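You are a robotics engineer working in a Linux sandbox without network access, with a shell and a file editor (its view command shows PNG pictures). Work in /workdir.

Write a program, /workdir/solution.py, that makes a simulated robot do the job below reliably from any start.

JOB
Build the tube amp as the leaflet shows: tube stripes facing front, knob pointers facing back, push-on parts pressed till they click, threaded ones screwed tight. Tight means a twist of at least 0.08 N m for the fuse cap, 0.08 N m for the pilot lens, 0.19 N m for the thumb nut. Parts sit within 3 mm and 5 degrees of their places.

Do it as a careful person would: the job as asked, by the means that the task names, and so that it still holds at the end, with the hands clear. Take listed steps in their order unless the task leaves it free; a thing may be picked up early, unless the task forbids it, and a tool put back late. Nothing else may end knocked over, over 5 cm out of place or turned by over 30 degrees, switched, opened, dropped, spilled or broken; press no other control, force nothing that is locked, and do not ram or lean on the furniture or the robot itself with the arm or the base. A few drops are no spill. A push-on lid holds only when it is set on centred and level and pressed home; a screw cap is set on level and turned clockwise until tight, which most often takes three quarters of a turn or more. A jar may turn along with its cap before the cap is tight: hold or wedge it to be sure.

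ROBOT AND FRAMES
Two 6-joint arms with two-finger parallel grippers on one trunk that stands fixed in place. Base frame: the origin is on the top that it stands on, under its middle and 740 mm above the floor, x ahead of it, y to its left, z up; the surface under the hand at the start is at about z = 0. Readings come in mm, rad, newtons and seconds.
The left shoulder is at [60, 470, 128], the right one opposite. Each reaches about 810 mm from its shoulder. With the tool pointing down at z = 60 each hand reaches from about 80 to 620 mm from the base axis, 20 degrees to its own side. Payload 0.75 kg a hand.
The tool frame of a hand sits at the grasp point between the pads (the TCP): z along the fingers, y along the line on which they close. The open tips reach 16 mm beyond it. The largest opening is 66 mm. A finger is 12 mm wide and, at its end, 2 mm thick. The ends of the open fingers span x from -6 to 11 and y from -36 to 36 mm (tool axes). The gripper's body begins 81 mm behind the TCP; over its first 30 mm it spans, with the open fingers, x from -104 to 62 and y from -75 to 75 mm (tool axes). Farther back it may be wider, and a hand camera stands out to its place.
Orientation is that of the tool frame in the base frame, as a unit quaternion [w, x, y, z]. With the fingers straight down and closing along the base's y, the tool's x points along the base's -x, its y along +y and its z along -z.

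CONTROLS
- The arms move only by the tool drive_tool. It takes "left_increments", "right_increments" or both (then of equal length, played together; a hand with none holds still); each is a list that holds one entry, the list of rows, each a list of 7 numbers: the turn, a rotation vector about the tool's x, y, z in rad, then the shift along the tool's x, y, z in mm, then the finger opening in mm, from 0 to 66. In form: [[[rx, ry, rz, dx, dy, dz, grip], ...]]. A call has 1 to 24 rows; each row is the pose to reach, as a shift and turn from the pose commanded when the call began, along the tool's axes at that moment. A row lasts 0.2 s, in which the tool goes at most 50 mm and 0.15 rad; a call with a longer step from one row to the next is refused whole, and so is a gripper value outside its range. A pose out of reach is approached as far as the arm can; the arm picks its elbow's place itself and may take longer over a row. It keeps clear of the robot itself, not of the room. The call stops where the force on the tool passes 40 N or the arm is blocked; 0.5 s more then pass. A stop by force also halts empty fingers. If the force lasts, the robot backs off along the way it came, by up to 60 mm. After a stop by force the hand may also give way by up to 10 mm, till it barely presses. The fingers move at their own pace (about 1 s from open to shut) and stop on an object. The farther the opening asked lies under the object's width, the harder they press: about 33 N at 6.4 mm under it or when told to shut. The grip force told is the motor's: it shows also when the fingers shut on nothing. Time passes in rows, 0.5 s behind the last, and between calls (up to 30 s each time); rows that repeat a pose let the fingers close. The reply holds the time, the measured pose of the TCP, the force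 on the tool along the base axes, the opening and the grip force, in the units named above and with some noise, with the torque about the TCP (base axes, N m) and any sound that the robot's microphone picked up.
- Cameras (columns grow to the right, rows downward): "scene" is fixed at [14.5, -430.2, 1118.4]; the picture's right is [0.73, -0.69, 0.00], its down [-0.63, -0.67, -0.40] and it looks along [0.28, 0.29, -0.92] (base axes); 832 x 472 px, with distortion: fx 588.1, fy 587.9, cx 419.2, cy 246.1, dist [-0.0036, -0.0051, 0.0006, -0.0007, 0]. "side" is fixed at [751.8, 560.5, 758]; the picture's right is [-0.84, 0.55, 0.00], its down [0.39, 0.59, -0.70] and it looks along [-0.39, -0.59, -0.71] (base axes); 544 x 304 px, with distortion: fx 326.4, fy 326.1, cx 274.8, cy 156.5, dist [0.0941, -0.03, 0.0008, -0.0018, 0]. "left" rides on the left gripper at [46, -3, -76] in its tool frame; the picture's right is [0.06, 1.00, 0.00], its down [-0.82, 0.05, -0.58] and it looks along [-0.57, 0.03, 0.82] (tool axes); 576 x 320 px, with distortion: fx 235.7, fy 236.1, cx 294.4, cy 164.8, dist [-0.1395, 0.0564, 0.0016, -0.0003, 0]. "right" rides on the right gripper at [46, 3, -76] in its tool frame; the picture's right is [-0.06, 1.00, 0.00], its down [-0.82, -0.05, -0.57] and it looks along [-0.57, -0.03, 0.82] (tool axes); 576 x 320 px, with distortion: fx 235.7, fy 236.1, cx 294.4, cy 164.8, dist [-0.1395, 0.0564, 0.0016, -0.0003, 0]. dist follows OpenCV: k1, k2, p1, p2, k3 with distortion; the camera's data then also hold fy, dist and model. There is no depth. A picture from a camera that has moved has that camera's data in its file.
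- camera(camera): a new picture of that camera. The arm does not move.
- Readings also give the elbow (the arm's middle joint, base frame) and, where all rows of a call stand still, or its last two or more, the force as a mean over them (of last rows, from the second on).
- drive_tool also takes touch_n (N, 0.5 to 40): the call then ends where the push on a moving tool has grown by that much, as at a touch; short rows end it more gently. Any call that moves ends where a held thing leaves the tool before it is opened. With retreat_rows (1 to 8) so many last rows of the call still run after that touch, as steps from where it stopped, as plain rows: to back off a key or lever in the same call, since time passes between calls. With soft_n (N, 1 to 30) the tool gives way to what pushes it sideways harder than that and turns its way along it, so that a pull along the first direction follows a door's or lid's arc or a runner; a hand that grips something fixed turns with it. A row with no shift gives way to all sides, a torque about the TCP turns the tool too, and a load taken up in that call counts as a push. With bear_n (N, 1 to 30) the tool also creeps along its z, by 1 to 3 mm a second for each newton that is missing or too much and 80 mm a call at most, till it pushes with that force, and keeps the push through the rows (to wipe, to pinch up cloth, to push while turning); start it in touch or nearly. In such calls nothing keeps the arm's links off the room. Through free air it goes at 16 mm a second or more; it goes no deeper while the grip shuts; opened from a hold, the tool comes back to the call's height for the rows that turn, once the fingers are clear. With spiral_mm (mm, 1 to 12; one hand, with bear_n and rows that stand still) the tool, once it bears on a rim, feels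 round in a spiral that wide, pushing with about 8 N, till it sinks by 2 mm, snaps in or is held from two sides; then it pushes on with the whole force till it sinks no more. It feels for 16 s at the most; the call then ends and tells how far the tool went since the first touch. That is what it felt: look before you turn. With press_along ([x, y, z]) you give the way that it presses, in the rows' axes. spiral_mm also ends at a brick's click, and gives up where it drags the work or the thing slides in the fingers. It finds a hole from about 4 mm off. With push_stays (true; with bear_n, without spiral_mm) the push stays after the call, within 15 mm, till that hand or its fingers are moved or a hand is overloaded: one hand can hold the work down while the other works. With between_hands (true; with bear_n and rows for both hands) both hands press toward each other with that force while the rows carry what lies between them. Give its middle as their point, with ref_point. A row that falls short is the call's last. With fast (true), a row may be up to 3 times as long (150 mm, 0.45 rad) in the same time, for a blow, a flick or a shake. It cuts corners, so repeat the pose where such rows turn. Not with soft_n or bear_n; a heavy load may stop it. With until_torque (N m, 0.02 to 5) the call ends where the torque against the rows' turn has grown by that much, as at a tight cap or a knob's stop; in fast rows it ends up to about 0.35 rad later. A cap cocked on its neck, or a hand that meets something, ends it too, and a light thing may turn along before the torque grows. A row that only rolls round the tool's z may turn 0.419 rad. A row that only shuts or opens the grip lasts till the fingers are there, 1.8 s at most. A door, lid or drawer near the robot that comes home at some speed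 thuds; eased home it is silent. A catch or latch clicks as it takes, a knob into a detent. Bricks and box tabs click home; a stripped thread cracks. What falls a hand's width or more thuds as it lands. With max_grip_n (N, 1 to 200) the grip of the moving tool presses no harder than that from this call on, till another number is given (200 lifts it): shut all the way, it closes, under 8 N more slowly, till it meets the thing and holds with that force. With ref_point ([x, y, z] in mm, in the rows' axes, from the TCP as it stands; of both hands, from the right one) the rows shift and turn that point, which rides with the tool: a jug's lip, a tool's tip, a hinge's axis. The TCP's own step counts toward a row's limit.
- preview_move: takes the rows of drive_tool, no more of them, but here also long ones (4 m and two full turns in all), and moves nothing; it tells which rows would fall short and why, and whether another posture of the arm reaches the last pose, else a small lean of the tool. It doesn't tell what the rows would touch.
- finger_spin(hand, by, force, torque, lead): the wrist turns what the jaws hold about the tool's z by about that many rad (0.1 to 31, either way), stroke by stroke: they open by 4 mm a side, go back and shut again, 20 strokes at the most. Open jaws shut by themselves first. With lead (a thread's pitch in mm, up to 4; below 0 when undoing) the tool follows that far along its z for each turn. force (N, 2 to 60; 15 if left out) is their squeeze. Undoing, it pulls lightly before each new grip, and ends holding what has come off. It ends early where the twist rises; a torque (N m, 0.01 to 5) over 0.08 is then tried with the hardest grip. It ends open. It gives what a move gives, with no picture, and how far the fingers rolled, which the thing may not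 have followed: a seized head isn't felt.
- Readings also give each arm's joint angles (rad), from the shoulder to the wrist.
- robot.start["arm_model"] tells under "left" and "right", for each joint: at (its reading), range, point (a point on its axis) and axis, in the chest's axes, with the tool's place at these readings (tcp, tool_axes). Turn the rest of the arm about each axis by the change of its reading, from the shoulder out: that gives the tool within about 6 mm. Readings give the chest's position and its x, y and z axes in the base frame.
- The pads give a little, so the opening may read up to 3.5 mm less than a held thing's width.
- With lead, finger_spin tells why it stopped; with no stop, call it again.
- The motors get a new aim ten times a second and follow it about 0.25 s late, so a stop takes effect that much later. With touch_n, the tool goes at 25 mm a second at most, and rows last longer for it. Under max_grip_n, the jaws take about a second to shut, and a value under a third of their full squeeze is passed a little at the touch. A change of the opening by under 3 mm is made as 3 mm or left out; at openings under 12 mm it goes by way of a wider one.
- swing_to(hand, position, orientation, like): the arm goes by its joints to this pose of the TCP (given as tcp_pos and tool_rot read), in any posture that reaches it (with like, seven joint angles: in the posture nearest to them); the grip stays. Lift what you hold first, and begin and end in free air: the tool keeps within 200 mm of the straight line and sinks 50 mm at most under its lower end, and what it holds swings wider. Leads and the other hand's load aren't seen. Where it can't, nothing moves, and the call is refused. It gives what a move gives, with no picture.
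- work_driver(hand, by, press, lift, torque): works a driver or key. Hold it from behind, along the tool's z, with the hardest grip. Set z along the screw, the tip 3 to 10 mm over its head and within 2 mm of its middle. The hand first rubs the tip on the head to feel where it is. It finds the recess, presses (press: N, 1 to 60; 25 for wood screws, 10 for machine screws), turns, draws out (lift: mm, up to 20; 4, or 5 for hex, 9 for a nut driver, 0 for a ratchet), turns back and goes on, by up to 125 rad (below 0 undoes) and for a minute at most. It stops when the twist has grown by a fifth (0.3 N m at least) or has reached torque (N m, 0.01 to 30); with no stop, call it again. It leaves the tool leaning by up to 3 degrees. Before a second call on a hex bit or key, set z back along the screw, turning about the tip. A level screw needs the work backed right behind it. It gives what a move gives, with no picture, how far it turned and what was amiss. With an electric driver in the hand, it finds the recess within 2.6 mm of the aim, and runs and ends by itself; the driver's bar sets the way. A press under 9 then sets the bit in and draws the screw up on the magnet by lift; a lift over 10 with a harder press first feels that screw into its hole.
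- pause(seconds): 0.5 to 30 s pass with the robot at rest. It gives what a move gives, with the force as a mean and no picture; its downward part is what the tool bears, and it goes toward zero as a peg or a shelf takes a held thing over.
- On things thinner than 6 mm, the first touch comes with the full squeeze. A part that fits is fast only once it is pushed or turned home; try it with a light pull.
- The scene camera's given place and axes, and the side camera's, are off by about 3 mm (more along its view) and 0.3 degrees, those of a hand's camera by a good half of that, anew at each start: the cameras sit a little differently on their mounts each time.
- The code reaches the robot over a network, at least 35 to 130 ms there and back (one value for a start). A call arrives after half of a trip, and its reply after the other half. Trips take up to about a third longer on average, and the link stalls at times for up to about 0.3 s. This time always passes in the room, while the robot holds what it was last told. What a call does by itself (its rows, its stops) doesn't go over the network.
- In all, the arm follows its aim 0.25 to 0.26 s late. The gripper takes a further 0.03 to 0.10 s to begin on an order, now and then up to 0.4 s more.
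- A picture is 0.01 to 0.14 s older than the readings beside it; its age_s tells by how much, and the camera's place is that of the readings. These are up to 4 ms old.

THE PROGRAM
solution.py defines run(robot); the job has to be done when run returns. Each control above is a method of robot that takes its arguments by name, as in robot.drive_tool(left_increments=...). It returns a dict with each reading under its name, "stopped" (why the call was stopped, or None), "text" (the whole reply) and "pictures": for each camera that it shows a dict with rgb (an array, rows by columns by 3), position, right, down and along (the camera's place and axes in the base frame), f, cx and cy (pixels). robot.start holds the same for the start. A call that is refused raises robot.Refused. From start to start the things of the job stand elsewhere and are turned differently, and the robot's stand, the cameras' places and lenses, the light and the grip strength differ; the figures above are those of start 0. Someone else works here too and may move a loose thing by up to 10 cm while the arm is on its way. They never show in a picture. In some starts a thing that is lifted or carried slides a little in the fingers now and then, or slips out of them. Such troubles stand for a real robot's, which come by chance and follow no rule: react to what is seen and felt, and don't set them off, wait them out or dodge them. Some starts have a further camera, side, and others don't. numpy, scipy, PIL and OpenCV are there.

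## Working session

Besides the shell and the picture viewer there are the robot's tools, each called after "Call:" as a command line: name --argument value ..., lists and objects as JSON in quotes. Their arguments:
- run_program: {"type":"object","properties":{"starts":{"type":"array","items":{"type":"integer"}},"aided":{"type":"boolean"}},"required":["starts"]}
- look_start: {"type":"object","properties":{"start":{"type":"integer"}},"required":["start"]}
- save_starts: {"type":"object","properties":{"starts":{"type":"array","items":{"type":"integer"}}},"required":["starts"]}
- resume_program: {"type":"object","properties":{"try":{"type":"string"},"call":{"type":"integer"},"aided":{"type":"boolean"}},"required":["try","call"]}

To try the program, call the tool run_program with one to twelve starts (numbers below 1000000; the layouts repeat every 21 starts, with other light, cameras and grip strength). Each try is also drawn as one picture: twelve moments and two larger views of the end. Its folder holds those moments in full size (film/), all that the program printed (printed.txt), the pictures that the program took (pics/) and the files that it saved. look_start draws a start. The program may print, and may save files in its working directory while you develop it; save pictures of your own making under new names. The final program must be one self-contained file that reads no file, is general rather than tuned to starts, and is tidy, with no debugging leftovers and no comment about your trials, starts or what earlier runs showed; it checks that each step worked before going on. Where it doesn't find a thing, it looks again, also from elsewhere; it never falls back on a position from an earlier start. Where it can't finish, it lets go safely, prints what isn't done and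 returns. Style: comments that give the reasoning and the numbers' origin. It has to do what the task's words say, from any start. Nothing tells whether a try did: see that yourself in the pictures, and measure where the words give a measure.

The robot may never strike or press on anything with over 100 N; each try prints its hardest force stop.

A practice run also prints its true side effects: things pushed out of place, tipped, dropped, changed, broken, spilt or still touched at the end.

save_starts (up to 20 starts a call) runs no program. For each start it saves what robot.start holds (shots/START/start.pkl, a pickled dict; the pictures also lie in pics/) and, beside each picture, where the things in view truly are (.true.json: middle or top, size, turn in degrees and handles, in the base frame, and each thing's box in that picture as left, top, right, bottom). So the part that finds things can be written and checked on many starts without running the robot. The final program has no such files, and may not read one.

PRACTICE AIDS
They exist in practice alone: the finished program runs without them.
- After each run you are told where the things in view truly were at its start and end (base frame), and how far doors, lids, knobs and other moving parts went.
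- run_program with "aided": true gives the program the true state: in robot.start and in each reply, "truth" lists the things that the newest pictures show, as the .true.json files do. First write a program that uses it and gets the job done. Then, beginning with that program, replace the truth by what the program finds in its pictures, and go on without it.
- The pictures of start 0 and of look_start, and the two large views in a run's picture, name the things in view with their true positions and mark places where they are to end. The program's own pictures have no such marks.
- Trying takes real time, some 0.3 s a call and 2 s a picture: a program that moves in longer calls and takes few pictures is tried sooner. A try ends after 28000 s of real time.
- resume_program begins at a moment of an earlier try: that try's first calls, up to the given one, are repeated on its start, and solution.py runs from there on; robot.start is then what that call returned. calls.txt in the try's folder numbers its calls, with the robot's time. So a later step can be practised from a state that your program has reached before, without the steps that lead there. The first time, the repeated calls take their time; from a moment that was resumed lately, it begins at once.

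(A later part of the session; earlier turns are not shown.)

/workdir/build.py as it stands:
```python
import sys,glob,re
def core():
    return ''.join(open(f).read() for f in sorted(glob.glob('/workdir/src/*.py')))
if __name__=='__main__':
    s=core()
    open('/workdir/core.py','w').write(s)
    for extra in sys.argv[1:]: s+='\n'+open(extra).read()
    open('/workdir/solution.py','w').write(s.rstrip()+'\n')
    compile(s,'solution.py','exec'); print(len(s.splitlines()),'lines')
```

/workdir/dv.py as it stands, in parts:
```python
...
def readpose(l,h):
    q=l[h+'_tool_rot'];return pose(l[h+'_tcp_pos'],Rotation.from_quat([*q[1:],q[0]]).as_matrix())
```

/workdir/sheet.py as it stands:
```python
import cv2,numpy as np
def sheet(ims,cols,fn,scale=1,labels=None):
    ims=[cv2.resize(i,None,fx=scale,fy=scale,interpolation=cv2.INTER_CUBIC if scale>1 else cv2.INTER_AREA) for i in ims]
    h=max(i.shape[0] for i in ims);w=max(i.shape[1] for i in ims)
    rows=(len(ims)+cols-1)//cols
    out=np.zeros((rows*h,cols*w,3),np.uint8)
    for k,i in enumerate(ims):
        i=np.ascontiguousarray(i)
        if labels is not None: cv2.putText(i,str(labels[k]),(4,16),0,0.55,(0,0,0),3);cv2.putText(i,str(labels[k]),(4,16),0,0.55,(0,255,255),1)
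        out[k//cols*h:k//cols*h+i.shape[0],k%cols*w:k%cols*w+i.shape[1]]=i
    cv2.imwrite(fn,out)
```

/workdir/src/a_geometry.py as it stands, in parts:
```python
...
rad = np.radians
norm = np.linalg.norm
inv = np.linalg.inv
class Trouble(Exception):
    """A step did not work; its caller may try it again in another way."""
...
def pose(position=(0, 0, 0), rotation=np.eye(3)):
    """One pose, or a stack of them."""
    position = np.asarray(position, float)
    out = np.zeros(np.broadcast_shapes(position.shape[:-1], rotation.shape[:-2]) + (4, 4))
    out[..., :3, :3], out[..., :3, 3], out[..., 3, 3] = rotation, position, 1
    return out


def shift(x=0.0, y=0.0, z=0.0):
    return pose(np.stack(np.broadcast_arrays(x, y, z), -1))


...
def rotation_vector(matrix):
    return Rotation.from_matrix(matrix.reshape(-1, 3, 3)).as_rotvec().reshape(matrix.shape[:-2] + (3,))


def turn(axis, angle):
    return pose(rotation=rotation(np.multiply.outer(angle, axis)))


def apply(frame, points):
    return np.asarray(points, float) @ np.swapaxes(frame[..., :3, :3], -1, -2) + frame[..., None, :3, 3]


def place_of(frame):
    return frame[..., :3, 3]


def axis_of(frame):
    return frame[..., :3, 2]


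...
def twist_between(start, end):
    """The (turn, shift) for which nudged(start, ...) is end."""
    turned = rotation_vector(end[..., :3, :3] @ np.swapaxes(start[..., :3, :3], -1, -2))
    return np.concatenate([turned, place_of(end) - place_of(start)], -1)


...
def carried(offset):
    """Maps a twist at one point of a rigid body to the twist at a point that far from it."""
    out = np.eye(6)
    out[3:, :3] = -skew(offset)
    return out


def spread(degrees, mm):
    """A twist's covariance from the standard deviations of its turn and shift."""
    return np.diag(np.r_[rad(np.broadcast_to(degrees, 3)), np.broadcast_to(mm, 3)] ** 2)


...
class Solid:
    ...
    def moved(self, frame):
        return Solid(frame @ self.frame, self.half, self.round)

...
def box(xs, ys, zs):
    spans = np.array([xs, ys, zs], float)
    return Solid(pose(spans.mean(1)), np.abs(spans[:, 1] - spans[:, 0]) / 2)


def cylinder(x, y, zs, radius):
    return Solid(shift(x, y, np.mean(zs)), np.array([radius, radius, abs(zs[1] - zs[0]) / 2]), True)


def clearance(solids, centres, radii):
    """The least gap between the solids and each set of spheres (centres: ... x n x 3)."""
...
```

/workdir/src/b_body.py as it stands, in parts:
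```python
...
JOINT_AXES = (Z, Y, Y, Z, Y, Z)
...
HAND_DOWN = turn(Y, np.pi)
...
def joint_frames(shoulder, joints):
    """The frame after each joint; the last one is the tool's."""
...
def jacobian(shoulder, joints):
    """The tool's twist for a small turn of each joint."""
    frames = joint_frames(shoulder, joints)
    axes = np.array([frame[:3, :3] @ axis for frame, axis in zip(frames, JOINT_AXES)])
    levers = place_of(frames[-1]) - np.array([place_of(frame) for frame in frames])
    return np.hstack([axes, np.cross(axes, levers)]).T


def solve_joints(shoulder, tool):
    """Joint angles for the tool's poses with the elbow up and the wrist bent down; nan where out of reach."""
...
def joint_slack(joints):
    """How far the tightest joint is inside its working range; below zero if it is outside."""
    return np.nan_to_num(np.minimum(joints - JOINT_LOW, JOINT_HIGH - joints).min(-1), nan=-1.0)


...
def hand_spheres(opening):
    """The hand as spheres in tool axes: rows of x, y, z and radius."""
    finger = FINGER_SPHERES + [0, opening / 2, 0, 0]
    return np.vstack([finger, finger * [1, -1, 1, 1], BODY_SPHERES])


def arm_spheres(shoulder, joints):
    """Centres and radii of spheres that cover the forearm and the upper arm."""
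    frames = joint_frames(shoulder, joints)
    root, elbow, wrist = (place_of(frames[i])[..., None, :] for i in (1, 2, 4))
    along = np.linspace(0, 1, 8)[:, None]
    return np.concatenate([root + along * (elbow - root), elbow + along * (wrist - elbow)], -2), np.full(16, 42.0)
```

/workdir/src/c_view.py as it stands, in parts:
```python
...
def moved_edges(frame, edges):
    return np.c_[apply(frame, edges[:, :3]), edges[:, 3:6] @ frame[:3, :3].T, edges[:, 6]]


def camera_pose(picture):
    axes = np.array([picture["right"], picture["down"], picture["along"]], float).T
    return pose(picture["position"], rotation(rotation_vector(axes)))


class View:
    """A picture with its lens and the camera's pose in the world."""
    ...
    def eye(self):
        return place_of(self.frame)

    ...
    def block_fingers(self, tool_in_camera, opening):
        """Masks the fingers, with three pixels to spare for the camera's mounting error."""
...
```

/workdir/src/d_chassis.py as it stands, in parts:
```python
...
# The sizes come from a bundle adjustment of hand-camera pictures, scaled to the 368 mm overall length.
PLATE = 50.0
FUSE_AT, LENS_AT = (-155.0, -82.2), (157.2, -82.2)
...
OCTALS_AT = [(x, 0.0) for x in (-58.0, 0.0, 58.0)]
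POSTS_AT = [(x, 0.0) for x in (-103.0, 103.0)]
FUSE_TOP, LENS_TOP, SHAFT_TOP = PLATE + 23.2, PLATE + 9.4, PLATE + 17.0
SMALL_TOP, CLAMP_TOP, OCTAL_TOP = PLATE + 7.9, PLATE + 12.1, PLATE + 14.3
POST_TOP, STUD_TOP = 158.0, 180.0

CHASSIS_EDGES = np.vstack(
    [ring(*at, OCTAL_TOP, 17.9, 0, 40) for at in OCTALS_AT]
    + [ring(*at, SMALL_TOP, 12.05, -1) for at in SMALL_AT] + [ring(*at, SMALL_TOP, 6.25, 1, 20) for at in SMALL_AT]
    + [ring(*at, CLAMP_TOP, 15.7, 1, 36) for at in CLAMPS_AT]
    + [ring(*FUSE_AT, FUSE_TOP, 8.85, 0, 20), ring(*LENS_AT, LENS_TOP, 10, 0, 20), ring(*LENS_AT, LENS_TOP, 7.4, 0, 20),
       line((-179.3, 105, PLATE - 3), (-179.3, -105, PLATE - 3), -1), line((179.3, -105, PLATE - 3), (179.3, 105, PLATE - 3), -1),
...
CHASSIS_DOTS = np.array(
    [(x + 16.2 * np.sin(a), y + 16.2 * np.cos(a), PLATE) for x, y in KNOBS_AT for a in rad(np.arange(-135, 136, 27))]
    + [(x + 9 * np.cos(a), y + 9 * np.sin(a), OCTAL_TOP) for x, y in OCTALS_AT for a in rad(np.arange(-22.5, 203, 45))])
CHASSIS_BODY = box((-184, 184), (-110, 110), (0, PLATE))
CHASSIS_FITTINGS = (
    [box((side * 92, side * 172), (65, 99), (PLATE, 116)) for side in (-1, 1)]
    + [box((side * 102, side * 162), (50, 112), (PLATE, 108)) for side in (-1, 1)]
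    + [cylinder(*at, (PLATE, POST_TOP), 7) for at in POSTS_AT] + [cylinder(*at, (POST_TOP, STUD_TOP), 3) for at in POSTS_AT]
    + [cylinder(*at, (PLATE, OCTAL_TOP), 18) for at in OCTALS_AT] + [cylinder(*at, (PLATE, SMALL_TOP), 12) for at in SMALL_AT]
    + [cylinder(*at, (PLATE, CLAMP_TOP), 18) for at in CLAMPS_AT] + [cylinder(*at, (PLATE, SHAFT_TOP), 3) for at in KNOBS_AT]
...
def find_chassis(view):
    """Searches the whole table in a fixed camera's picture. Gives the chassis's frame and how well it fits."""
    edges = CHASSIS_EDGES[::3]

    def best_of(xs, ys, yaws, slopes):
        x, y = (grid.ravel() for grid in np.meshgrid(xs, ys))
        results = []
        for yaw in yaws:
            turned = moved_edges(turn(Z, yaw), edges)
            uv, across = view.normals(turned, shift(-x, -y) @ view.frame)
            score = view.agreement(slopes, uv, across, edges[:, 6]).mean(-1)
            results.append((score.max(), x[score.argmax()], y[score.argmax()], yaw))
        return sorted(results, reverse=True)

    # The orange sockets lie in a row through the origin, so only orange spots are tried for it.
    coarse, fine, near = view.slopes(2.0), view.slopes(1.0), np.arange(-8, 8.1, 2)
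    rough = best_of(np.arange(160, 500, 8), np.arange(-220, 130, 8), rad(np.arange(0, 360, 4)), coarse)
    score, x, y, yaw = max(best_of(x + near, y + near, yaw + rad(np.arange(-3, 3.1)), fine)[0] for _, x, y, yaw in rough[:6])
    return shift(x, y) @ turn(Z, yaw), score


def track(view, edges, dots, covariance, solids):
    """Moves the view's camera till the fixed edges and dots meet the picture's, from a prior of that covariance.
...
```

```bash
cd /workdir && python3 - <<'E'
s=open('src/d_chassis.py').read()
s=s.replace("PLATE = 50.0","PLATE = 54.5").replace("POSTS_AT = [(x, 0.0) for x in (-103.0, 103.0)]","POSTS_AT = [(x, 0.0) for x in (-104.0, 104.0)]")
s=s.replace("PLATE + 23.2, PLATE + 9.4, PLATE + 17.0","PLATE + 23.2, PLATE + 9.4, PLATE + 14.0")
s=s.replace("POST_TOP, STUD_TOP = 158.0, 180.0","POST_TOP, STUD_TOP = PLATE + 104.0, 180.0")
s=s.replace("[box((side * 92, side * 172), (65, 99), (PLATE, 116))","[box((side * 88, side * 171), (63, 96), (PLATE, PLATE + 62))")
s=s.replace("[box((side * 102, side * 162), (50, 112), (PLATE, 108))","[box((side * 99, side * 160), (50, 108), (PLATE, PLATE + 54))")
s=s.replace("    # The orange sockets lie in a row through the origin, so only orange spots are tried for it.\n","")
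open('src/d_chassis.py','w').write(s)
E
mkdir -p x && cat > x/cal.py <<'E'

import pickle
def reading(l,h):
    q=l[h+'_tool_rot'];return pose(l[h+'_tcp_pos'],Rotation.from_quat([*q[1:],q[0]]).as_matrix())
class A0:
    def __init__(s,robot,h,log):
        s.r,s.h,s.log=robot,h,log; s.sh=np.array([60,470 if h=='left' else -470,128.]); s.last=robot.start
        s.cmd=reading(robot.start,h); s.cmd[:3,:3]=HAND_DOWN[:3,:3]
        s.mount=inv(reading(robot.start,h))@camera_pose(robot.start['pictures'][h])
    def q(s): return solve_joints(s.sh,s.cmd)
    def goq(s,q,hold=0):
        q0=s.q()
        for n in range(1,80):
            P=joint_frames(s.sh,np.linspace(q0,q,n+1))[-1]; t=twist_between(P[:-1],P[1:])
            if norm(t[:,:3],axis=1).max()<0.14 and norm(t[:,3:],axis=1).max()<45: break
        P=np.concatenate([P[1:]]+[P[-1:]]*hold)
        for i in range(0,len(P),20):
            rel=inv(s.cmd)@P[i:i+20]
            rows=np.c_[rotation_vector(rel[:,:3,:3]),place_of(rel),np.full(len(rel),66.)]
            s.last=s.r.drive_tool(**{s.h+'_increments':[rows.tolist()]}); s.cmd=P[i:i+20][-1]
            s.log.append(('move',s.h,s.cmd,{k:v for k,v in s.last.items() if k.startswith(s.h) or k in('time','stopped')}))
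            if s.last['stopped']: print(s.last['stopped']); raise Trouble()
    def pic(s,c=None):
        c=c or s.h; s.log.append(('pic',c,s.r.camera(camera=c)['pictures'][c]))
def run(robot):
    log=[('start',robot.start)]
    try: run2(robot,log)
    finally: pickle.dump(log,open('log.pkl','wb'))
def run2(robot,log):
    rng=np.random.default_rng(int(abs(robot.start['left_tcp_pos'][0])*10))
    t=[x for x in robot.start['truth'] if x['name']=='amp chassis'][0] if isinstance(robot.start['truth'],list) else [x for x in robot.start['truth']['things'] if x['name']=='amp chassis'][0]
    C=shift(*t['centre'][:2])@turn(Z,rad(t['yaw']))
    solids=[x.moved(C) for x in CHASSIS_FITTINGS+[CHASSIS_BODY]]+[box((-200,900),(-900,900),(-50,45)),box((200,560),(100,560),(0,110)),box((500,700),(-660,-180),(0,280)),cylinder(0,0,(0,1000),70)]
    arms={h:A0(robot,h,log) for h in('left','right')}
    H=hand_spheres(66)
    def free(a,q):
        T=joint_frames(a.sh,q)[-1]; c,r=arm_spheres(a.sh,q)
        return np.minimum(clearance(solids,apply(T,H[:,:3]),H[:,3]),clearance(solids,c,r)).min()>22
    park={'left':shift(200,560,300)@HAND_DOWN,'right':shift(200,-560,300)@HAND_DOWN}
    for h,a in arms.items(): a.goq(solve_joints(a.sh,park[h]))
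    arms['left'].pic('scene')
    for h,a in arms.items():
        n=0
        for it in range(20000):
            if n>=36: break
            tgt=apply(C,[[rng.uniform(-130,130),rng.uniform(-80,50),PLATE]])[0]
            az=rng.uniform(0,7);tl=rad(rng.uniform(0,60))
            R=turn(np.array([np.cos(az),np.sin(az),0]),tl)@turn(Z,rng.uniform(0,7))@HAND_DOWN
            cam=R@a.mount; d=rng.uniform(140,330)
            if axis_of(cam)[2]>-0.45: continue
            T=pose(tgt-axis_of(cam)*d-place_of(cam))@R
            q=solve_joints(a.sh,T)
            if joint_slack(q)<0.03: continue
            if not free(a,np.linspace(a.q(),q,25)[3:]): continue
            a.goq(q,1); a.pic(); n+=1
            if n%3==0:
                for k in range(4):
                    q=q+rng.normal(size=6)*np.array([.008,.008,.01,.02,.02,.02])*rng.choice([.5,1]); a.goq(q)
                a.pic()
        for it in range(200):
            q=solve_joints(a.sh,park[h]); v=solve_joints(a.sh,shift(rng.uniform(200,400),a.sh[1]*rng.uniform(0,.7),rng.uniform(250,350))@HAND_DOWN)
            if joint_slack(v)>0 and free(a,np.linspace(a.q(),v,25)[3:]) and free(a,np.linspace(v,q,25)):
                a.goq(v);a.goq(q);break
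        print(h,n,a.last['time'])
E
python3 build.py x/cal.py
```

```text
574 lines
```

Call:
run_program --starts '[0,1,9]' --aided true

```text
start 0: the program ran to its end; ended at 383 s after 291 calls; force stops 0; side effects: none; picture: runs/010_start0/film.png
truly, at the start (base frame, mm): amp chassis middle [307.0, -47.0, 90.0], turned 5.0 degrees; tube guard middle [351.0, -458.0, 24.0], turned -1.0 degrees; small tube middle [244.0, 307.0, 38.0], turned -90.0 degrees; tube shield middle [435.0, 213.0, 23.0], turned -47.0 degrees; small tube middle [244.0, 245.0, 38.0], turned -90.0 degrees; tube shield middle [427.0, 325.0, 23.0], turned 166.0 degrees; small tube middle [244.0, 183.0, 38.0], turned -90.0 degrees; tube shield middle [372.0, 183.0, 39.0], turned -90.0 degrees; power tube middle [308.0, 245.0, 56.0], turned -65.0 degrees; power tube middle [308.0, 183.0, 56.0], turned -125.0 degrees; rectifier tube middle [308.0, 307.0, 52.0], turned -75.0 degrees; filter capacitor middle [398.0, 279.0, 22.0], turned 79.0 degrees; filter capacitor middle [432.0, 157.0, 22.0], turned 144.0 degrees; amp knob middle [257.0, -329.0, 17.0], turned -141.0 degrees; amp knob middle [317.0, -330.0, 17.0], turned -61.0 degrees; amp knob middle [377.0, -330.0, 17.0], turned -21.0 degrees
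truly, at the end (base frame, mm): amp chassis middle [307.0, -47.0, 90.0], turned 5.0 degrees; tube guard middle [351.0, -458.0, 24.0], turned -1.0 degrees; small tube middle [244.0, 307.0, 38.0], turned -90.0 degrees; tube shield middle [435.0, 213.0, 23.0], turned -47.0 degrees; small tube middle [244.0, 245.0, 38.0], turned -90.0 degrees; tube shield middle [427.0, 325.0, 23.0], turned 166.0 degrees; small tube middle [244.0, 183.0, 38.0], turned -90.0 degrees; tube shield middle [372.0, 183.0, 39.0], turned -90.0 degrees; power tube middle [308.0, 245.0, 56.0], turned -65.0 degrees; power tube middle [308.0, 183.0, 56.0], turned -125.0 degrees; rectifier tube middle [308.0, 307.0, 52.0], turned -75.0 degrees; filter capacitor middle [398.0, 279.0, 22.0], turned 79.0 degrees; filter capacitor middle [432.0, 157.0, 22.0], turned 144.0 degrees; amp knob middle [257.0, -329.0, 17.0], turned -141.0 degrees; amp knob middle [317.0, -330.0, 17.0], turned -61.0 degrees; amp knob middle [377.0, -330.0, 17.0], turned -21.0 degrees
left 36 189.0
right 36 383.4

start 1: the program ran to its end; ended at 423 s after 299 calls; force stops 0; side effects: none; picture: runs/010_start1/film.png
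truly, at the start (base frame, mm): amp chassis middle [283.0, -89.0, 90.0], turned -175.0 degrees; tube guard middle [340.0, -455.0, 24.0], turned 0.0 degrees; small tube middle [236.0, 312.0, 38.0], turned -94.0 degrees; tube shield middle [455.0, 329.0, 23.0], turned -160.0 degrees; small tube middle [232.0, 250.0, 38.0], turned -94.0 degrees; tube shield middle [466.0, 276.0, 22.0], turned 0.0 degrees; small tube middle [228.0, 188.0, 38.0], turned -94.0 degrees; tube shield middle [447.0, 196.0, 23.0], turned 55.0 degrees; power tube middle [296.0, 246.0, 56.0], turned -69.0 degrees; power tube middle [292.0, 184.0, 56.0], turned -129.0 degrees; rectifier tube middle [300.0, 308.0, 52.0], turned -79.0 degrees; filter capacitor middle [387.0, 148.0, 22.0], turned 15.0 degrees; filter capacitor middle [362.0, 360.0, 19.0], turned -110.0 degrees; amp knob middle [259.0, -314.0, 17.0], turned -156.0 degrees; amp knob middle [305.0, -327.0, 17.0], turned -60.0 degrees; amp knob middle [354.0, -328.0, 17.0], turned 33.0 degrees
truly, at the end (base frame, mm): amp chassis middle [283.0, -89.0, 90.0], turned -175.0 degrees; tube guard middle [340.0, -455.0, 24.0], turned 0.0 degrees; small tube middle [236.0, 312.0, 38.0], turned -94.0 degrees; tube shield middle [455.0, 329.0, 23.0], turned -160.0 degrees; small tube middle [232.0, 250.0, 38.0], turned -94.0 degrees; tube shield middle [466.0, 276.0, 22.0], turned 0.0 degrees; small tube middle [228.0, 188.0, 38.0], turned -94.0 degrees; tube shield middle [447.0, 196.0, 23.0], turned 55.0 degrees; power tube middle [296.0, 246.0, 56.0], turned -69.0 degrees; power tube middle [292.0, 184.0, 56.0], turned -129.0 degrees; rectifier tube middle [300.0, 308.0, 52.0], turned -79.0 degrees; filter capacitor middle [387.0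, 148.0, 22.0], turned 15.0 degrees; filter capacitor middle [362.0, 360.0, 19.0], turned -110.0 degrees; amp knob middle [259.0, -314.0, 17.0], turned -156.0 degrees; amp knob middle [305.0, -327.0, 17.0], turned -60.0 degrees; amp knob middle [354.0, -328.0, 17.0], turned 33.0 degrees
left 36 203.5
right 36 423.1

start 9: the program ran to its end; ended at 370 s after 287 calls; force stops 0; side effects: none; picture: runs/010_start9/film.png
truly, at the start (base frame, mm): amp chassis middle [320.0, -44.0, 90.0], turned -169.0 degrees; tube guard middle [340.0, -455.0, 24.0], turned 0.0 degrees; small tube middle [231.0, 309.0, 38.0], turned -87.0 degrees; tube shield middle [376.0, 325.0, 23.0], turned 129.0 degrees; small tube middle [234.0, 247.0, 38.0], turned -87.0 degrees; tube shield middle [359.0, 199.0, 23.0], turned 9.0 degrees; small tube middle [237.0, 185.0, 38.0], turned -87.0 degrees; tube shield middle [436.0, 165.0, 23.0], turned -96.0 degrees; power tube middle [298.0, 250.0, 56.0], turned -62.0 degrees; power tube middle [301.0, 188.0, 56.0], turned -122.0 degrees; rectifier tube middle [294.0, 312.0, 52.0], turned -72.0 degrees; filter capacitor middle [438.0, 341.0, 22.0], turned 146.0 degrees; filter capacitor middle [429.0, 272.0, 22.0], turned 82.0 degrees; amp knob middle [250.0, -318.0, 17.0], turned -69.0 degrees; amp knob middle [305.0, -327.0, 17.0], turned -60.0 degrees; amp knob middle [365.0, -327.0, 17.0], turned -20.0 degrees
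truly, at the end (base frame, mm): amp chassis middle [320.0, -44.0, 90.0], turned -169.0 degrees; tube guard middle [340.0, -455.0, 24.0], turned 0.0 degrees; small tube middle [231.0, 309.0, 38.0], turned -87.0 degrees; tube shield middle [376.0, 325.0, 23.0], turned 129.0 degrees; small tube middle [234.0, 247.0, 38.0], turned -87.0 degrees; tube shield middle [359.0, 199.0, 23.0], turned 9.0 degrees; small tube middle [237.0, 185.0, 38.0], turned -87.0 degrees; tube shield middle [436.0, 165.0, 23.0], turned -96.0 degrees; power tube middle [298.0, 250.0, 56.0], turned -62.0 degrees; power tube middle [301.0, 188.0, 56.0], turned -122.0 degrees; rectifier tube middle [294.0, 312.0, 52.0], turned -72.0 degrees; filter capacitor middle [438.0, 341.0, 22.0], turned 146.0 degrees; filter capacitor middle [429.0, 272.0, 22.0], turned 82.0 degrees; amp knob middle [250.0, -318.0, 17.0], turned -69.0 degrees; amp knob middle [305.0, -327.0, 17.0], turned -60.0 degrees; amp knob middle [365.0, -327.0, 17.0], turned -20.0 degrees
left 36 173.8
right 36 370.4
```

```bash
cd /workdir && cat > t4.py <<'E'
from dv import *
out={}
for run in ('010_start0','010_start1','010_start9'):
    L=pickle.load(open(f'runs/{run}/log.pkl','rb')); st=L[0][1]
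    tr=st['truth']; tr=tr if isinstance(tr,list) else tr['things']
    t=[x for x in tr if x['name']=='amp chassis'][0]
    C=shift(*t['centre'][:2])@turn(Z,rad(t['yaw']))@shift(0,1)
    E=moved_edges(C,CHASSIS_EDGES);D=apply(C,CHASSIS_DOTS);S=[s.moved(C) for s in CHASSIS_FITTINGS]
    rec=[]
    for l in L[1:]:
        if l[0]!='pic' or l[1]=='scene':continue
        h=l[1];mount=inv(readpose(st,h))@camera_pose(st['pictures'][h])
        v=View(l[2]);T=v.frame@inv(mount);v.block_fingers(inv(mount),66)
        K=carried(v.eye-place_of(T));cov=K@spread(3,5)@K.T
        v.fit=None;info=track(v,E,D,cov,S)
        if info is not None: rec.append((h,T,v.frame@inv(mount),info,mount,v.fit))
    print(run,len(rec),np.percentile([r[5][0] for r in rec],[0,10,50,100]))
    out[run]=rec
pickle.dump(out,open('cal.pkl','wb'))
for r in out['010_start0'][::5]:
    sh=np.array([60,470 if r[0]=='left' else -470,128.]);t=twist_between(r[1],r[2])
    print(r[0],np.degrees(t[:3]),t[3:],np.degrees(solve_joints(sh,r[2])-solve_joints(sh,r[1])),np.degrees(solve_joints(sh,r[1])).round(),r[5][1])
E
time python3 t4.py
```

```text
010_start0 96 [0.64 0.72 0.85 0.94]
010_start1 96 [0.65 0.72 0.83 0.95]
010_start9 92 [0.68 0.76 0.85 0.97]
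left [ 0.31 -1.01 -2.45] [ 2.89  5.07 -5.16] [ 0.24 -0.41  1.4   0.7  -0.03  2.97] [-72.  21.  61. -19.  90. -84.] 418
left [-0.25 -1.06 -2.33] [ 2.16  4.26 -5.7 ] [ 0.27 -0.19  1.22  0.57 -0.27  3.19] [-54.  37.  51. -31.  89. -59.] 449
left [ 2.18 -0.88 -2.09] [ 2.2   3.71 -3.9 ] [0.16 0.31 0.1  0.59 0.61 2.59] [ -66.   26.   82.   19.   48. -137.] 157
left [ 0.86 -0.08 -2.37] [ 4.13  3.72 -3.54] [ 0.29 -0.22  1.16  0.83 -0.34  2.81] [-72.  29.  52.   4. 109.  -8.] 335
left [ 1.62 -0.28 -2.6 ] [ 3.03 -0.44 -2.95] [-0.09  1.64 -2.43  0.82  1.95  2.37] [-42.  29.  61.  -7.  75.  80.] 314
left [ 1.24 -0.33 -2.21] [ 3.58  3.93 -3.29] [ 0.23 -0.64  1.93  0.73 -0.84  2.44] [-71.  42.  36.  14. 102. -18.] 382
left [ 1.78 -1.11 -1.5 ] [ 0.96  3.27 -5.56] [ 0.18 -0.13  1.03  0.42 -0.37  2.24] [-54.  14.  76.   9.  46. 160.] 220
left [ 1.05 -1.16 -2.34] [ 0.5   1.98 -5.34] [0.09 0.4  0.1  0.43 0.43 2.63] [-51.  14.  83. -22.  57. 147.] 426
left [ 1.11 -1.19 -2.34] [ 2.56  4.65 -5.44] [ 0.25 -0.16  1.17  0.57 -0.4   2.7 ] [-68.  25.  71.  -1.  62. -70.] 371
left [-0.21 -0.89 -2.02] [ 1.94  2.36 -4.07] [ 0.04  0.61 -0.54  0.92  0.72  2.21] [-39.  29.  60. -42. 105. -28.] 404
right [-1.97  0.41 -1.95] [ 1.41 -3.1  -0.34] [-0.03  0.97 -1.46 -0.8   2.18  2.11] [51. 26. 70.  3. 87.  9.] 221
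right [-2.39 -0.16 -2.37] [ 3.17 -1.64 -1.25] [-0.02  2.79 -4.69 -1.03  4.13  1.98] [ 67.  38.  42.  -2. 101.  68.] 360
right [-0.93 -0.99 -2.6 ] [ 1.35 -3.55  1.53] [-0.04  0.6  -0.77 -0.85  1.75  2.17] [ 62.  20.  79. -28.  90. -56.] 342
right [-2.62 -0.24 -2.31] [ 3.12 -0.35  0.34] [ 0.11  2.38 -3.72 -1.16  3.66  2.12] [ 65.  23.  57.  -1. 104.  76.] 403
right [-2.39 -0.46 -2.07] [ 1.83 -2.45  1.62] [ 0.13  1.   -1.3  -1.04  2.26  2.37] [ 60.   7.  95.  -3.  91. -17.] 333
right [-1.81  0.39 -2.06] [ 0.73 -2.45  0.34] [ 0.24  0.91 -1.2  -1.02  2.27  2.32] [ 50.   0. 107.  -8.  66.  -1.] 206
right [-1.42  0.03 -1.94] [ 3.72 -3.02 -1.41] [-0.36  0.69 -0.56 -0.67  1.45  1.62] [ 75. -14. 118.  -7.  62.  51.] 357
right [-2.82  0.64 -1.04] [ 3.46 -4.18 -1.09] [-0.13  4.41 -8.49  0.39  5.16  4.49] [ 42.  43.  27.  35. 118.  94.] 500
right [0.55 2.3  0.77] [-2.19  2.1  -2.14] [-0.3   0.87 -0.68 -0.72  2.11  1.72] [ 17. -16. 132.  67.  39. 165.] 388
right [-2.59  0.18 -1.97] [ 3.81 -2.03 -0.92] [ 0.02  1.72 -2.61 -1.3   3.22  2.16] [ 59.  21.  77.   1.  77. 131.] 231
real	1m0.045s
user	0m59.388s
sys	0m0.657s
```

```bash
cd /workdir && cat > t5.py <<'E'
from dv import *
out=pickle.load(open('cal.pkl','rb'))
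def grav(sh,q):
    F=joint_frames(sh,q); ax=[f[:3,:3]@a for f,a in zip(F,JOINT_AXES)]
    # point masses (kg) and link index after which they hang
    M=[(.8,1,apply(F[1],[[20,0,190]])[0]),(.35,2,apply(F[2],[[0,0,100]])[0]),(.42,3,apply(F[3],[[0,0,50]])[0]),(.12,4,apply(F[4],[[0,0,45]])[0]),(.55,5,apply(F[5],[[-10,0,-90]])[0])]
    return np.array([sum(np.cross(p-place_of(F[j]),[0,0,-9.81*m])@ax[j] for m,k,p in M if k>=j) for j in range(6)])/1000
def cols(h,T,mount,use):
    sh=np.array([60,470 if h=='left' else -470,128.]);q=solve_joints(sh,T);J=jacobian(sh,q);g=grav(sh,q);F=joint_frames(sh,q)
    cam=T@mount;K=carried(place_of(cam)-place_of(T));c=[];p=[]
    def add(n,M,s):
        if n in use: c.append(M);p.extend([(n,x) for x in np.broadcast_to(s,M.shape[1])])
    add('joint',K@J,rad(2))
    add('base',carried(place_of(cam)-np.array([320,-50,0])),np.r_[rad([.2,.2,.5]),1,1,1])
    R=np.kron(np.eye(2),cam[:3,:3]);add('mount',R,np.r_[rad([.2]*3),2,2,2])
    add('sag',K@J*g,rad([.01,.5,.5,2,2,2]))
    add('lash',K@J*np.tanh(g/.03),rad([.01,.5,.5,.5,.5,.5]))
    add('scale',K@J*(q-[0,.3,1.3,0,1.4,0]),.01)
    add('sin',np.hstack([K@J*np.sin(q),K@J*np.cos(q)]),.01)
    add('links',np.hstack([np.vstack([np.zeros((3,3)),f[:3,:3]]) for f in F[:5]]),1)
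    add('twist',np.hstack([carried(place_of(cam)-place_of(f))@np.vstack([f[:3,:3],np.zeros((3,3))]) for f in F[:5]]),rad(.3))
    return np.hstack(c),p,twist_between
def fit(rec,use,show=False):
    A=[];b=[];W=[]
    for h,T,Tt,info,mount,f in rec:
        c,p,_=cols(h,T,mount,use);A.append(c);b.append(twist_between(T@mount,Tt@mount));W.append(np.linalg.cholesky(inv(inv(info+1e-6*np.eye(6))*.25+spread(.1,.3))).T)
    s=np.array([x[1] for x in p]);w=np.ones(len(A))
    for it in range(4):
        Aw=np.vstack([k*Wi@a for k,Wi,a in zip(w,W,A)]);bw=np.hstack([k*Wi@x for k,Wi,x in zip(w,W,b)])
        x=np.linalg.solve(Aw.T@Aw+np.diag(1/s**2),Aw.T@bw)
        r=np.array([bb-a@x for a,bb in zip(A,b)]);n=np.array([norm(Wi@ri) for Wi,ri in zip(W,r)]);w=1/np.sqrt(1+(n/6)**2)
    if show:
        for nm in use: 
            v=x[[k[0]==nm for k in p]]
            if nm in('base','mount'): v[:3]=np.degrees(v[:3])
            elif nm not in('links',): v=np.degrees(v)
            print('   ',nm,v)
    rt=np.array([carried(place_of(T)-place_of(T@m))@ri for (h,T,Tt,info,m,f),ri in zip(rec,r)])
    return np.sqrt(np.mean(n**2)),np.degrees(np.sqrt((rt[:,:3]**2).sum(1).mean())),np.sqrt((rt[:,3:]**2).sum(1).mean())
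if __name__=='__main__':
  B=['joint','base','mount']
  for use in (B,B+['sag'],B+['lash'],B+['sag','lash'],B+['sag','scale'],B+['sag','sin'],B+['sag','links'],B+['sag','twist'],B+['sag','lash','scale','sin','links','twist']):
    print(use[3:],np.array([fit([r for r in out[run] if r[0]==h],use) for run in out for h in('left','right')]).T.tolist().__repr__()[:0],np.array([fit([r for r in out[run] if r[0]==h],use) for run in out for h in('left','right')]).T.ravel())
  for run in out:
    for h in('left','right'): print(run,h,fit([r for r in out[run] if r[0]==h],B+['sag'],True))
E
python3 t5.py
```

```text
[]  [4.03 3.22 2.17 4.33 2.7  4.15 0.34 0.31 0.18 0.38 0.24 0.32 1.23 0.97 0.64 1.37 0.82 1.32]
['sag']  [4.   3.19 2.16 4.3  2.64 4.08 0.33 0.31 0.18 0.37 0.24 0.32 1.24 0.96 0.63 1.37 0.82 1.3 ]
['lash']  [4.01 3.21 2.17 4.31 2.68 4.14 0.34 0.31 0.18 0.37 0.24 0.32 1.23 0.97 0.64 1.37 0.81 1.31]
['sag', 'lash']  [4.   3.18 2.16 4.3  2.63 4.07 0.34 0.31 0.18 0.37 0.23 0.32 1.24 0.96 0.63 1.37 0.82 1.28]
['sag', 'scale']  [3.94 3.12 2.16 4.28 2.62 3.95 0.33 0.31 0.18 0.37 0.24 0.31 1.24 0.95 0.64 1.37 0.78 1.26]
['sag', 'sin']  [3.84 3.1  2.14 4.1  2.59 3.89 0.33 0.31 0.18 0.37 0.24 0.31 1.19 0.93 0.63 1.33 0.76 1.24]
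['sag', 'links']  [3.87 3.06 2.12 4.11 2.54 3.87 0.33 0.31 0.18 0.37 0.23 0.31 1.18 0.93 0.62 1.33 0.77 1.25]
['sag', 'twist']  [3.97 3.15 2.08 4.28 2.49 4.01 0.33 0.31 0.18 0.37 0.22 0.31 1.22 0.96 0.61 1.36 0.79 1.29]
['sag', 'lash', 'scale', 'sin', 'links', 'twist']  [3.71 2.94 2.04 3.94 2.35 3.71 0.32 0.3  0.18 0.36 0.22 0.3  1.13 0.89 0.59 1.3  0.71 1.18]
    joint [0.19 0.27 0.25 0.55 0.53 2.16]
    base [ 0.   -0.26 -0.44  0.54 -0.69 -2.15]
    mount [-0.03 -0.03 -0.    0.92  0.9  -0.18]
    sag [ 0.   -0.02 -0.03 -0.18  0.05  0.63]
010_start0 left (np.float64(3.996216887136493), np.float64(0.33459030454708016), np.float64(1.2382321528827342))
    joint [-0.24  0.3   0.28 -0.75  1.82  2.19]
    base [-0.21 -0.09  0.32  2.11  3.1  -2.2 ]
    mount [-0.1  -0.03 -0.01  1.33  0.99 -2.72]
    sag [ 0.   -0.   -0.16 -0.05 -0.04 -0.56]
010_start0 right (np.float64(3.185148197109034), np.float64(0.3094165329476762), np.float64(0.9645729783346337))
    joint [ 1.08  0.28  0.1  -1.09  2.72 -0.13]
    base [ 0.2   0.05 -0.63  2.12 -3.62 -1.62]
    mount [-0.01  0.25  0.17  0.36  0.29 -1.82]
    sag [ 0.   -0.01 -0.08 -0.    0.06  0.21]
010_start1 left (np.float64(2.155695273260203), np.float64(0.1801356360689183), np.float64(0.6312038940767459))
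    joint [-0.47  0.01  0.56  0.21  0.67 -1.3 ]
    base [ 0.05 -0.18  0.3   0.49  0.49 -1.93]
    mount [-0.01  0.1   0.06 -0.27  0.22  0.28]
    sag [ 0.   -0.   -0.09 -0.21 -0.11 -1.2 ]
010_start1 right (np.float64(4.301431439655948), np.float64(0.3715819616284071), np.float64(1.3694771816365476))
    joint [-0.25  0.63 -0.85  2.22  3.19  5.72]
    base [-0.    0.17 -0.83  2.14 -3.57 -2.64]
    mount [ 0.05 -0.06  0.04 -1.02  0.11 -0.23]
    sag [ 0.   -0.02 -0.   -0.31 -0.19 -0.44]
010_start9 left (np.float64(2.642613738434289), np.float64(0.23552965566280665), np.float64(0.8173942753746696))
    joint [-0.49  0.06 -0.43  1.62 -0.56  0.14]
    base [ 0.25  0.08 -0.24 -1.17 -1.71 -0.4 ]
    mount [-0.04  0.15  0.11 -0.82  0.74 -2.25]
    sag [ 0.   -0.01  0.17  0.05 -0.21  0.72]
010_start9 right (np.float64(4.079159536043654), np.float64(0.32138750823562295), np.float64(1.2962505424253636))
```

```bash
cd /workdir && cat > t6.py <<'E'
from t5 import *
import t5
# attach motion history
for run in out:
    L=pickle.load(open(f'runs/{run}/log.pkl','rb'));st=L[0][1];hist={'left':[],'right':[]};k=0;new=[]
    for l in L[1:]:
        if l[0]=='move':
            sh=np.array([60,470 if l[1]=='left' else -470,128.]);hist[l[1]].append((solve_joints(sh,l[2]),solve_joints(sh,readpose(l[3],l[1]))))
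        elif l[1]!='scene' and k<len(out[run]):
            h=l[1];r=out[run][k]
            if norm(place_of(r[1]@r[4])-l[2]['position'])<.01: new.append(r+(np.array(hist[h]),));k+=1
    out[run]=new
pickle.dump(out,open('cal2.pkl','wb'))
def fit2(rec,feat):
    A=[];b=[];W=[]
    for h,T,Tt,info,mount,f,H in rec:
        c,p,_=cols(h,T,mount,['joint','base','mount']);s=[x[1] for x in p]
        F=feat(H);c=np.hstack([c]+[c[:,:6]*x for x in F]);s=s+[1]*6*len(F)
        A.append(c);b.append(twist_between(T@mount,Tt@mount));W.append(np.linalg.cholesky(inv(inv(info+1e-6*np.eye(6))*.25+spread(.1,.3))).T)
    s=np.array(s);w=np.ones(len(A))
    for it in range(4):
        Aw=np.vstack([k*Wi@a for k,Wi,a in zip(w,W,A)]);bw=np.hstack([k*Wi@x for k,Wi,x in zip(w,W,b)])
        x=np.linalg.solve(Aw.T@Aw+np.diag(1/s**2),Aw.T@bw)
        r=np.array([bb-a@x for a,bb in zip(A,b)]);n=np.array([norm(Wi@ri) for Wi,ri in zip(W,r)]);w=1/np.sqrt(1+(n/6)**2)
    rt=np.array([carried(place_of(R[1])-place_of(R[1]@R[4]))@ri for R,ri in zip(rec,r)])
    return np.array([np.sqrt(np.mean(n**2)),np.degrees(np.sqrt((rt[:,:3]**2).sum(1).mean())),np.sqrt((rt[:,3:]**2).sum(1).mean())]),x,rt
def play(H,w):
    s=np.zeros(6)
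    for d in np.diff(H[:,1],axis=0): s=np.clip(s+d,-w,w)
    return s/w
if __name__=='__main__':
  for nm,feat in (('cmd',lambda H:[H[-1,0]-H[-1,1]]),('play.002',lambda H:[rad(1)*play(H,.002)]),('play.01',lambda H:[rad(1)*play(H,.01)])):
    print(nm)
    for run in out:
        for h in('left','right'):
            e,x,_=fit2([r for r in out[run] if r[0]==h],feat);print(e,x[18:])
E
python3 t6.py
```

```text
cmd
[3.99 0.34 1.22] [-0.01 -0.02 -0.06  0.03 -0.07 -0.  ]
[3.17 0.31 0.95] [-0.03  0.02 -0.01  0.04 -0.02  0.01]
[2.14 0.18 0.61] [-0.02 -0.02 -0.01 -0.01  0.   -0.02]
[4.31 0.38 1.36] [ 0.03  0.   -0.04  0.02 -0.03  0.02]
[2.63 0.24 0.8 ] [-0.01 -0.01  0.    0.08 -0.09  0.03]
[4.14 0.32 1.31] [-0.02 -0.01 -0.04 -0.05  0.01 -0.06]
play.002
[3.99 0.34 1.23] [-0.   -0.02 -0.02  0.02 -0.03  0.  ]
[3.2  0.31 0.96] [-0.01  0.01  0.02  0.01  0.01 -0.01]
[2.12 0.18 0.6 ] [ 0.   -0.02 -0.01 -0.01 -0.    0.  ]
[4.33 0.38 1.37] [ 0.01  0.   -0.01  0.01 -0.01 -0.01]
[2.68 0.24 0.81] [-0.   -0.01  0.01  0.01  0.   -0.  ]
[4.11 0.32 1.31] [ 0.02 -0.02 -0.01 -0.01  0.02  0.01]
play.01
[3.99 0.34 1.22] [ 0.   -0.02 -0.03  0.02 -0.03  0.  ]
[3.19 0.31 0.97] [-0.02  0.01  0.02  0.01  0.01 -0.01]
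[2.13 0.18 0.61] [-0.   -0.02 -0.01 -0.01  0.    0.  ]
[4.34 0.38 1.37] [ 0.01  0.01 -0.01  0.01 -0.   -0.01]
[2.69 0.24 0.82] [-0.   -0.01  0.01  0.02  0.01 -0.01]
[4.1  0.32 1.31] [ 0.02 -0.02 -0.02 -0.01  0.03  0.  ]
```

```bash
cd /workdir && cat > t7.py <<'E'
from t5 import *
out=pickle.load(open('cal2.pkl','rb'))
def fit2(rec):
    A=[];b=[];W=[]
    for h,T,Tt,info,mount,f,H in rec:
        c,p,_=cols(h,T,mount,['joint','base','mount']);s=[x[1] for x in p]
        A.append(c);b.append(twist_between(T@mount,Tt@mount));W.append(np.linalg.cholesky(inv(inv(info+1e-6*np.eye(6))*.25+spread(.1,.3))).T)
    s=np.array(s);w=np.ones(len(A))
    for it in range(4):
        Aw=np.vstack([k*Wi@a for k,Wi,a in zip(w,W,A)]);bw=np.hstack([k*Wi@x for k,Wi,x in zip(w,W,b)])
        x=np.linalg.solve(Aw.T@Aw+np.diag(1/s**2),Aw.T@bw)
        r=np.array([bb-a@x for a,bb in zip(A,b)]);n=np.array([norm(Wi@ri) for Wi,ri in zip(W,r)]);w=1/np.sqrt(1+(n/6)**2)
    return r,A
for run,h in(('010_start1','right'),):
    rec=[r for r in out[run] if r[0]==h];r,A=fit2(rec)
    for R,ri,a in zip(rec,r,A):
        C=(R[1]@R[4])[:3,:3]
        print(np.degrees(R[6][-1,1]).round().astype(int),np.degrees(ri[:3]),ri[3:].round(1),'q',np.degrees(np.linalg.solve(a[:,:6],ri)).round(1),np.sqrt(np.diag(inv(R[3]))[3:]).max().round(1))
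E
python3 t7.py
```

```text
[ 48   9  89  -7  65 -77] [ 0.43 -0.04  0.  ] [-0.3 -1.1 -1.9] q [-0.1 -0.3  0.7  0.3 -0.8 -0.1] 0.7
[ 59   4  89  18  61 141] [-0.18 -0.04  0.07] [-0.  1.  0.] q [ 0.1  0.2 -0.3 -0.2  0.2  0.1] 0.8
[ 55   8  76   6 100  -6] [ 0.45 -0.09  0.04] [-0.5 -2.1 -1.1] q [-0.2 -0.6  1.   0.2 -0.7 -0.3] 0.9
[ 55   8  77   7 102  -8] [ 0.58 -0.01 -0.01] [ 0.2 -2.3 -1.4] q [-0.3 -0.6  1.   0.3 -0.8 -0.4] 0.9
[ 60  40  46   1 106 111] [-0.01 -0.09 -0.03] [-0.1 -0.4 -0.5] q [ 0.  -0.2  0.4 -0.1 -0.3  0. ] 0.4
[  50    2   84    1   78 -149] [ 0.67  0.26 -0.06] [ 1.3 -3.7 -1.2] q [-0.7 -0.5  0.9  0.8 -0.7 -0.6] 1.2
[  44   -5  113   25   34 -162] [ 0.15  0.   -0.03] [-0.2 -0.8 -0.3] q [-0.1 -0.1  0.2  0.3 -0.2 -0.3] 0.5
[  43   -6  113   25   32 -164] [ 0.22 -0.02 -0.04] [-0.  -0.4 -0.1] q [-0.1 -0.1  0.2  0.4 -0.2 -0.3] 0.6
[ 57 -20 120  41  45  94] [0.41 0.01 0.13] [ 0.1 -2.2 -0.3] q [-0.4 -0.3  0.5  0.9 -0.  -1.1] 1.0
[  56   22   53  -13   87 -151] [-0.36 -0.1   0.04] [-0.1  1.9  0.9] q [ 0.2  0.6 -1.1 -0.3  0.8 -0.1] 1.3
[ 71  28  41  23 107 106] [-0.21 -0.15  0.07] [-1.   0.7 -0.7] q [ 0.2  0.2 -0.3 -0.2  0.2  0.1] 1.1
[ 71  28  41  25 106 109] [-0.2  -0.23  0.13] [-1.5  0.1 -1.1] q [ 0.2 -0.1  0.2 -0.3 -0.  -0. ] 1.2
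[ 69 -27 127  -9  68  12] [-0.51 -0.23 -0.29] [-1.1  3.2  1.1] q [ 0.8  0.7 -0.7 -0.6  0.5  1.2] 0.7
[ 59   0  95  -4  90 -72] [-0.03  0.14  0.05] [ 0.8 -0.2  0.1] q [-0.2  0.1 -0.1  0.1  0.1 -0.2] 0.7
[70  7 81 11 85 91] [-0.28 -0.07 -0.02] [-0.5  1.2  0.4] q [ 0.2  0.3 -0.5 -0.2  0.4  0.3] 0.8
[70  7 79 13 85 89] [-0.2  -0.03  0.07] [-0.2  0.7  0.6] q [ 0.1  0.2 -0.4 -0.1  0.4  0.1] 0.9
[ 36   3  93   8  93 -63] [-0.44  0.23  0.17] [1.3 2.9 0.9] q [ 0.3  0.7 -1.  -0.2  0.7  0.3] 0.9
[ 73  29  55   2 101 148] [-0.08  0.08 -0.11] [ 0.5 -0.1  0.1] q [-0.1  0.1 -0.1  0.1  0.2  0. ] 0.5
[ 48  23  73  42 103 110] [-0.43  0.01  0.12] [ 0.3  2.  -0.3] q [ 0.2  0.5 -0.8 -0.2  0.4  0.5] 1.0
[ 48  22  73  45 102 108] [-0.26  0.18 -0.02] [ 0.7  0.8 -0.3] q [-0.   0.3 -0.4  0.   0.3  0.3] 1.0
[  27   10   97   34   75 -159] [-0.32 -0.02  0.  ] [-0.2  0.8  0.9] q [ 0.2  0.  -0.3 -0.3  0.2  0.4] 0.5
[  34    0   97   10   82 -115] [-0.24 -0.04 -0.07] [-0.3  0.8  0.9] q [ 0.2  0.1 -0.2 -0.2  0.2  0.4] 0.8
[ 33   9 107  57  76  94] [ 0.39 -0.06  0.  ] [-0.4 -1.2 -0.7] q [-0.2 -0.1  0.4  0.4 -0.1 -0.7] 0.4
[ 33   9 105  58  76  93] [ 0.38 -0.02  0.02] [-0.3 -1.1 -0.8] q [-0.1 -0.1  0.4  0.4 -0.1 -0.7] 0.5
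[  21    9   94   23   84 -116] [-1.1   0.22  0.19] [1.  4.1 4.2] q [ 0.8  0.5 -1.6 -0.9  1.2  1.4] 0.8
[ 72 -13 116 -25  70   9] [-0.06 -0.05 -0.06] [ 0.4  1.  -0.5] q [ 0.   0.3 -0.1 -0.1 -0.   0.1] 0.6
[36 10 93 40 80 19] [ 0.3  -0.06 -0.09] [-0.3 -1.  -0.7] q [-0.1 -0.2  0.5  0.3 -0.3 -0.4] 0.5
[36 11 93 39 80 22] [ 0.41 -0.15 -0.12] [-0.9 -1.3 -0.7] q [-0.1 -0.4  0.7  0.3 -0.5 -0.5] 0.5
[ 58 -17 117  19  42  99] [0.09 0.06 0.07] [ 0.4 -0.2  0.5] q [-0.2  0.  -0.1  0.3  0.1 -0.3] 0.8
[ 48 -20 132   9  42 -93] [-0.52 -0.01 -0.05] [-0.1  1.   1.8] q [ 0.4  0.1 -0.5 -0.9  0.7  0.9] 0.6
[ 27  -8 113  46  76  41] [ 0.14 -0.1  -0.1 ] [-0.5  0.2 -0.8] q [ 0.1 -0.1  0.3  0.2 -0.3 -0.2] 0.9
[ 26  -8 114  46  78  40] [ 0.16 -0.14 -0.11] [-0.8  0.4 -0.8] q [ 0.1 -0.1  0.3  0.2 -0.4 -0.1] 1.0
[ 70  -2 100 -14  83 -13] [ 0.21 -0.14 -0.04] [-0.3 -0.2 -1.5] q [ 0.  -0.1  0.4 -0.1 -0.5  0.2] 0.5
[ 80   4  90 -18  96  -8] [ 0.34 -0.    0.13] [ 0.3 -1.9 -0.9] q [-0.1 -0.5  0.7  0.  -0.6 -0. ] 0.8
[  48    3   99    8   58 -125] [0.24 0.05 0.05] [ 0.4 -0.7 -0.9] q [-0.2 -0.1  0.3  0.3 -0.3 -0.4] 0.5
[  48    3   99   11   57 -126] [0.38 0.12 0.08] [ 0.3 -1.1 -1.2] q [-0.3 -0.1  0.4  0.6 -0.4 -0.6] 0.5
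[63  1 99  4 59 50] [0.27 0.02 0.12] [ 0.  -1.1 -0. ] q [-0.1 -0.2  0.3  0.3 -0.3 -0.3] 0.5
[ 56   6 101  17  48  81] [0.16 0.02 0.04] [ 0.1 -0.5 -0.2] q [-0.1 -0.1  0.2  0.3 -0.2 -0.3] 0.6
[ 44   6 109  41  63 142] [ 0.13 -0.06 -0.06] [ 0.  -0.6  0.1] q [-0.1 -0.1  0.2  0.1 -0.1 -0.2] 0.3
[ 44   6 110  40  65 139] [ 0.14  0.05 -0.07] [ 0.  -0.3 -0.2] q [-0.1 -0.   0.1  0.2 -0.1 -0.2] 0.4
[ 47  15  65  -3 100 -93] [0.01 0.06 0.02] [ 0.5 -0.3  0.2] q [-0.1  0.1 -0.1  0.   0.1 -0.1] 1.1
[  65   31   58   -7   85 -138] [-0.26 -0.03  0.05] [-0.2  0.6 -0.4] q [ 0.1  0.2 -0.3 -0.1  0.3 -0. ] 0.5
[ 56  22  63   7 104  59] [-0.33 -0.1  -0.07] [-0.4  1.   0.5] q [ 0.2  0.2 -0.5 -0.2  0.4  0.3] 0.8
[ 56  21  62   7 106  60] [-0.44 -0.03 -0.08] [-0.1  1.9  0.4] q [ 0.2  0.5 -0.9 -0.2  0.7  0.3] 0.9
[ 64  21  60  24 118  70] [-0.49  0.14  0.05] [0.5 1.9 1. ] q [ 0.1  0.7 -1.2  0.1  0.9  0.5] 1.1
[ 48   2 104   5  61 -95] [-0.12 -0.03 -0.01] [-0.   0.1  0.2] q [ 0.1  0.  -0.1 -0.1  0.1  0.1] 0.4
[ 56 -16 112  -8  68 -91] [-0.2   0.03 -0.01] [0.3 0.3 0.9] q [ 0.   0.1 -0.3 -0.1  0.4 -0. ] 0.7
[ 55 -16 112 -10  69 -92] [-0.21  0.08 -0.04] [0.2 0.6 0.7] q [ 0.1  0.2 -0.3 -0.1  0.4  0. ] 0.8
```

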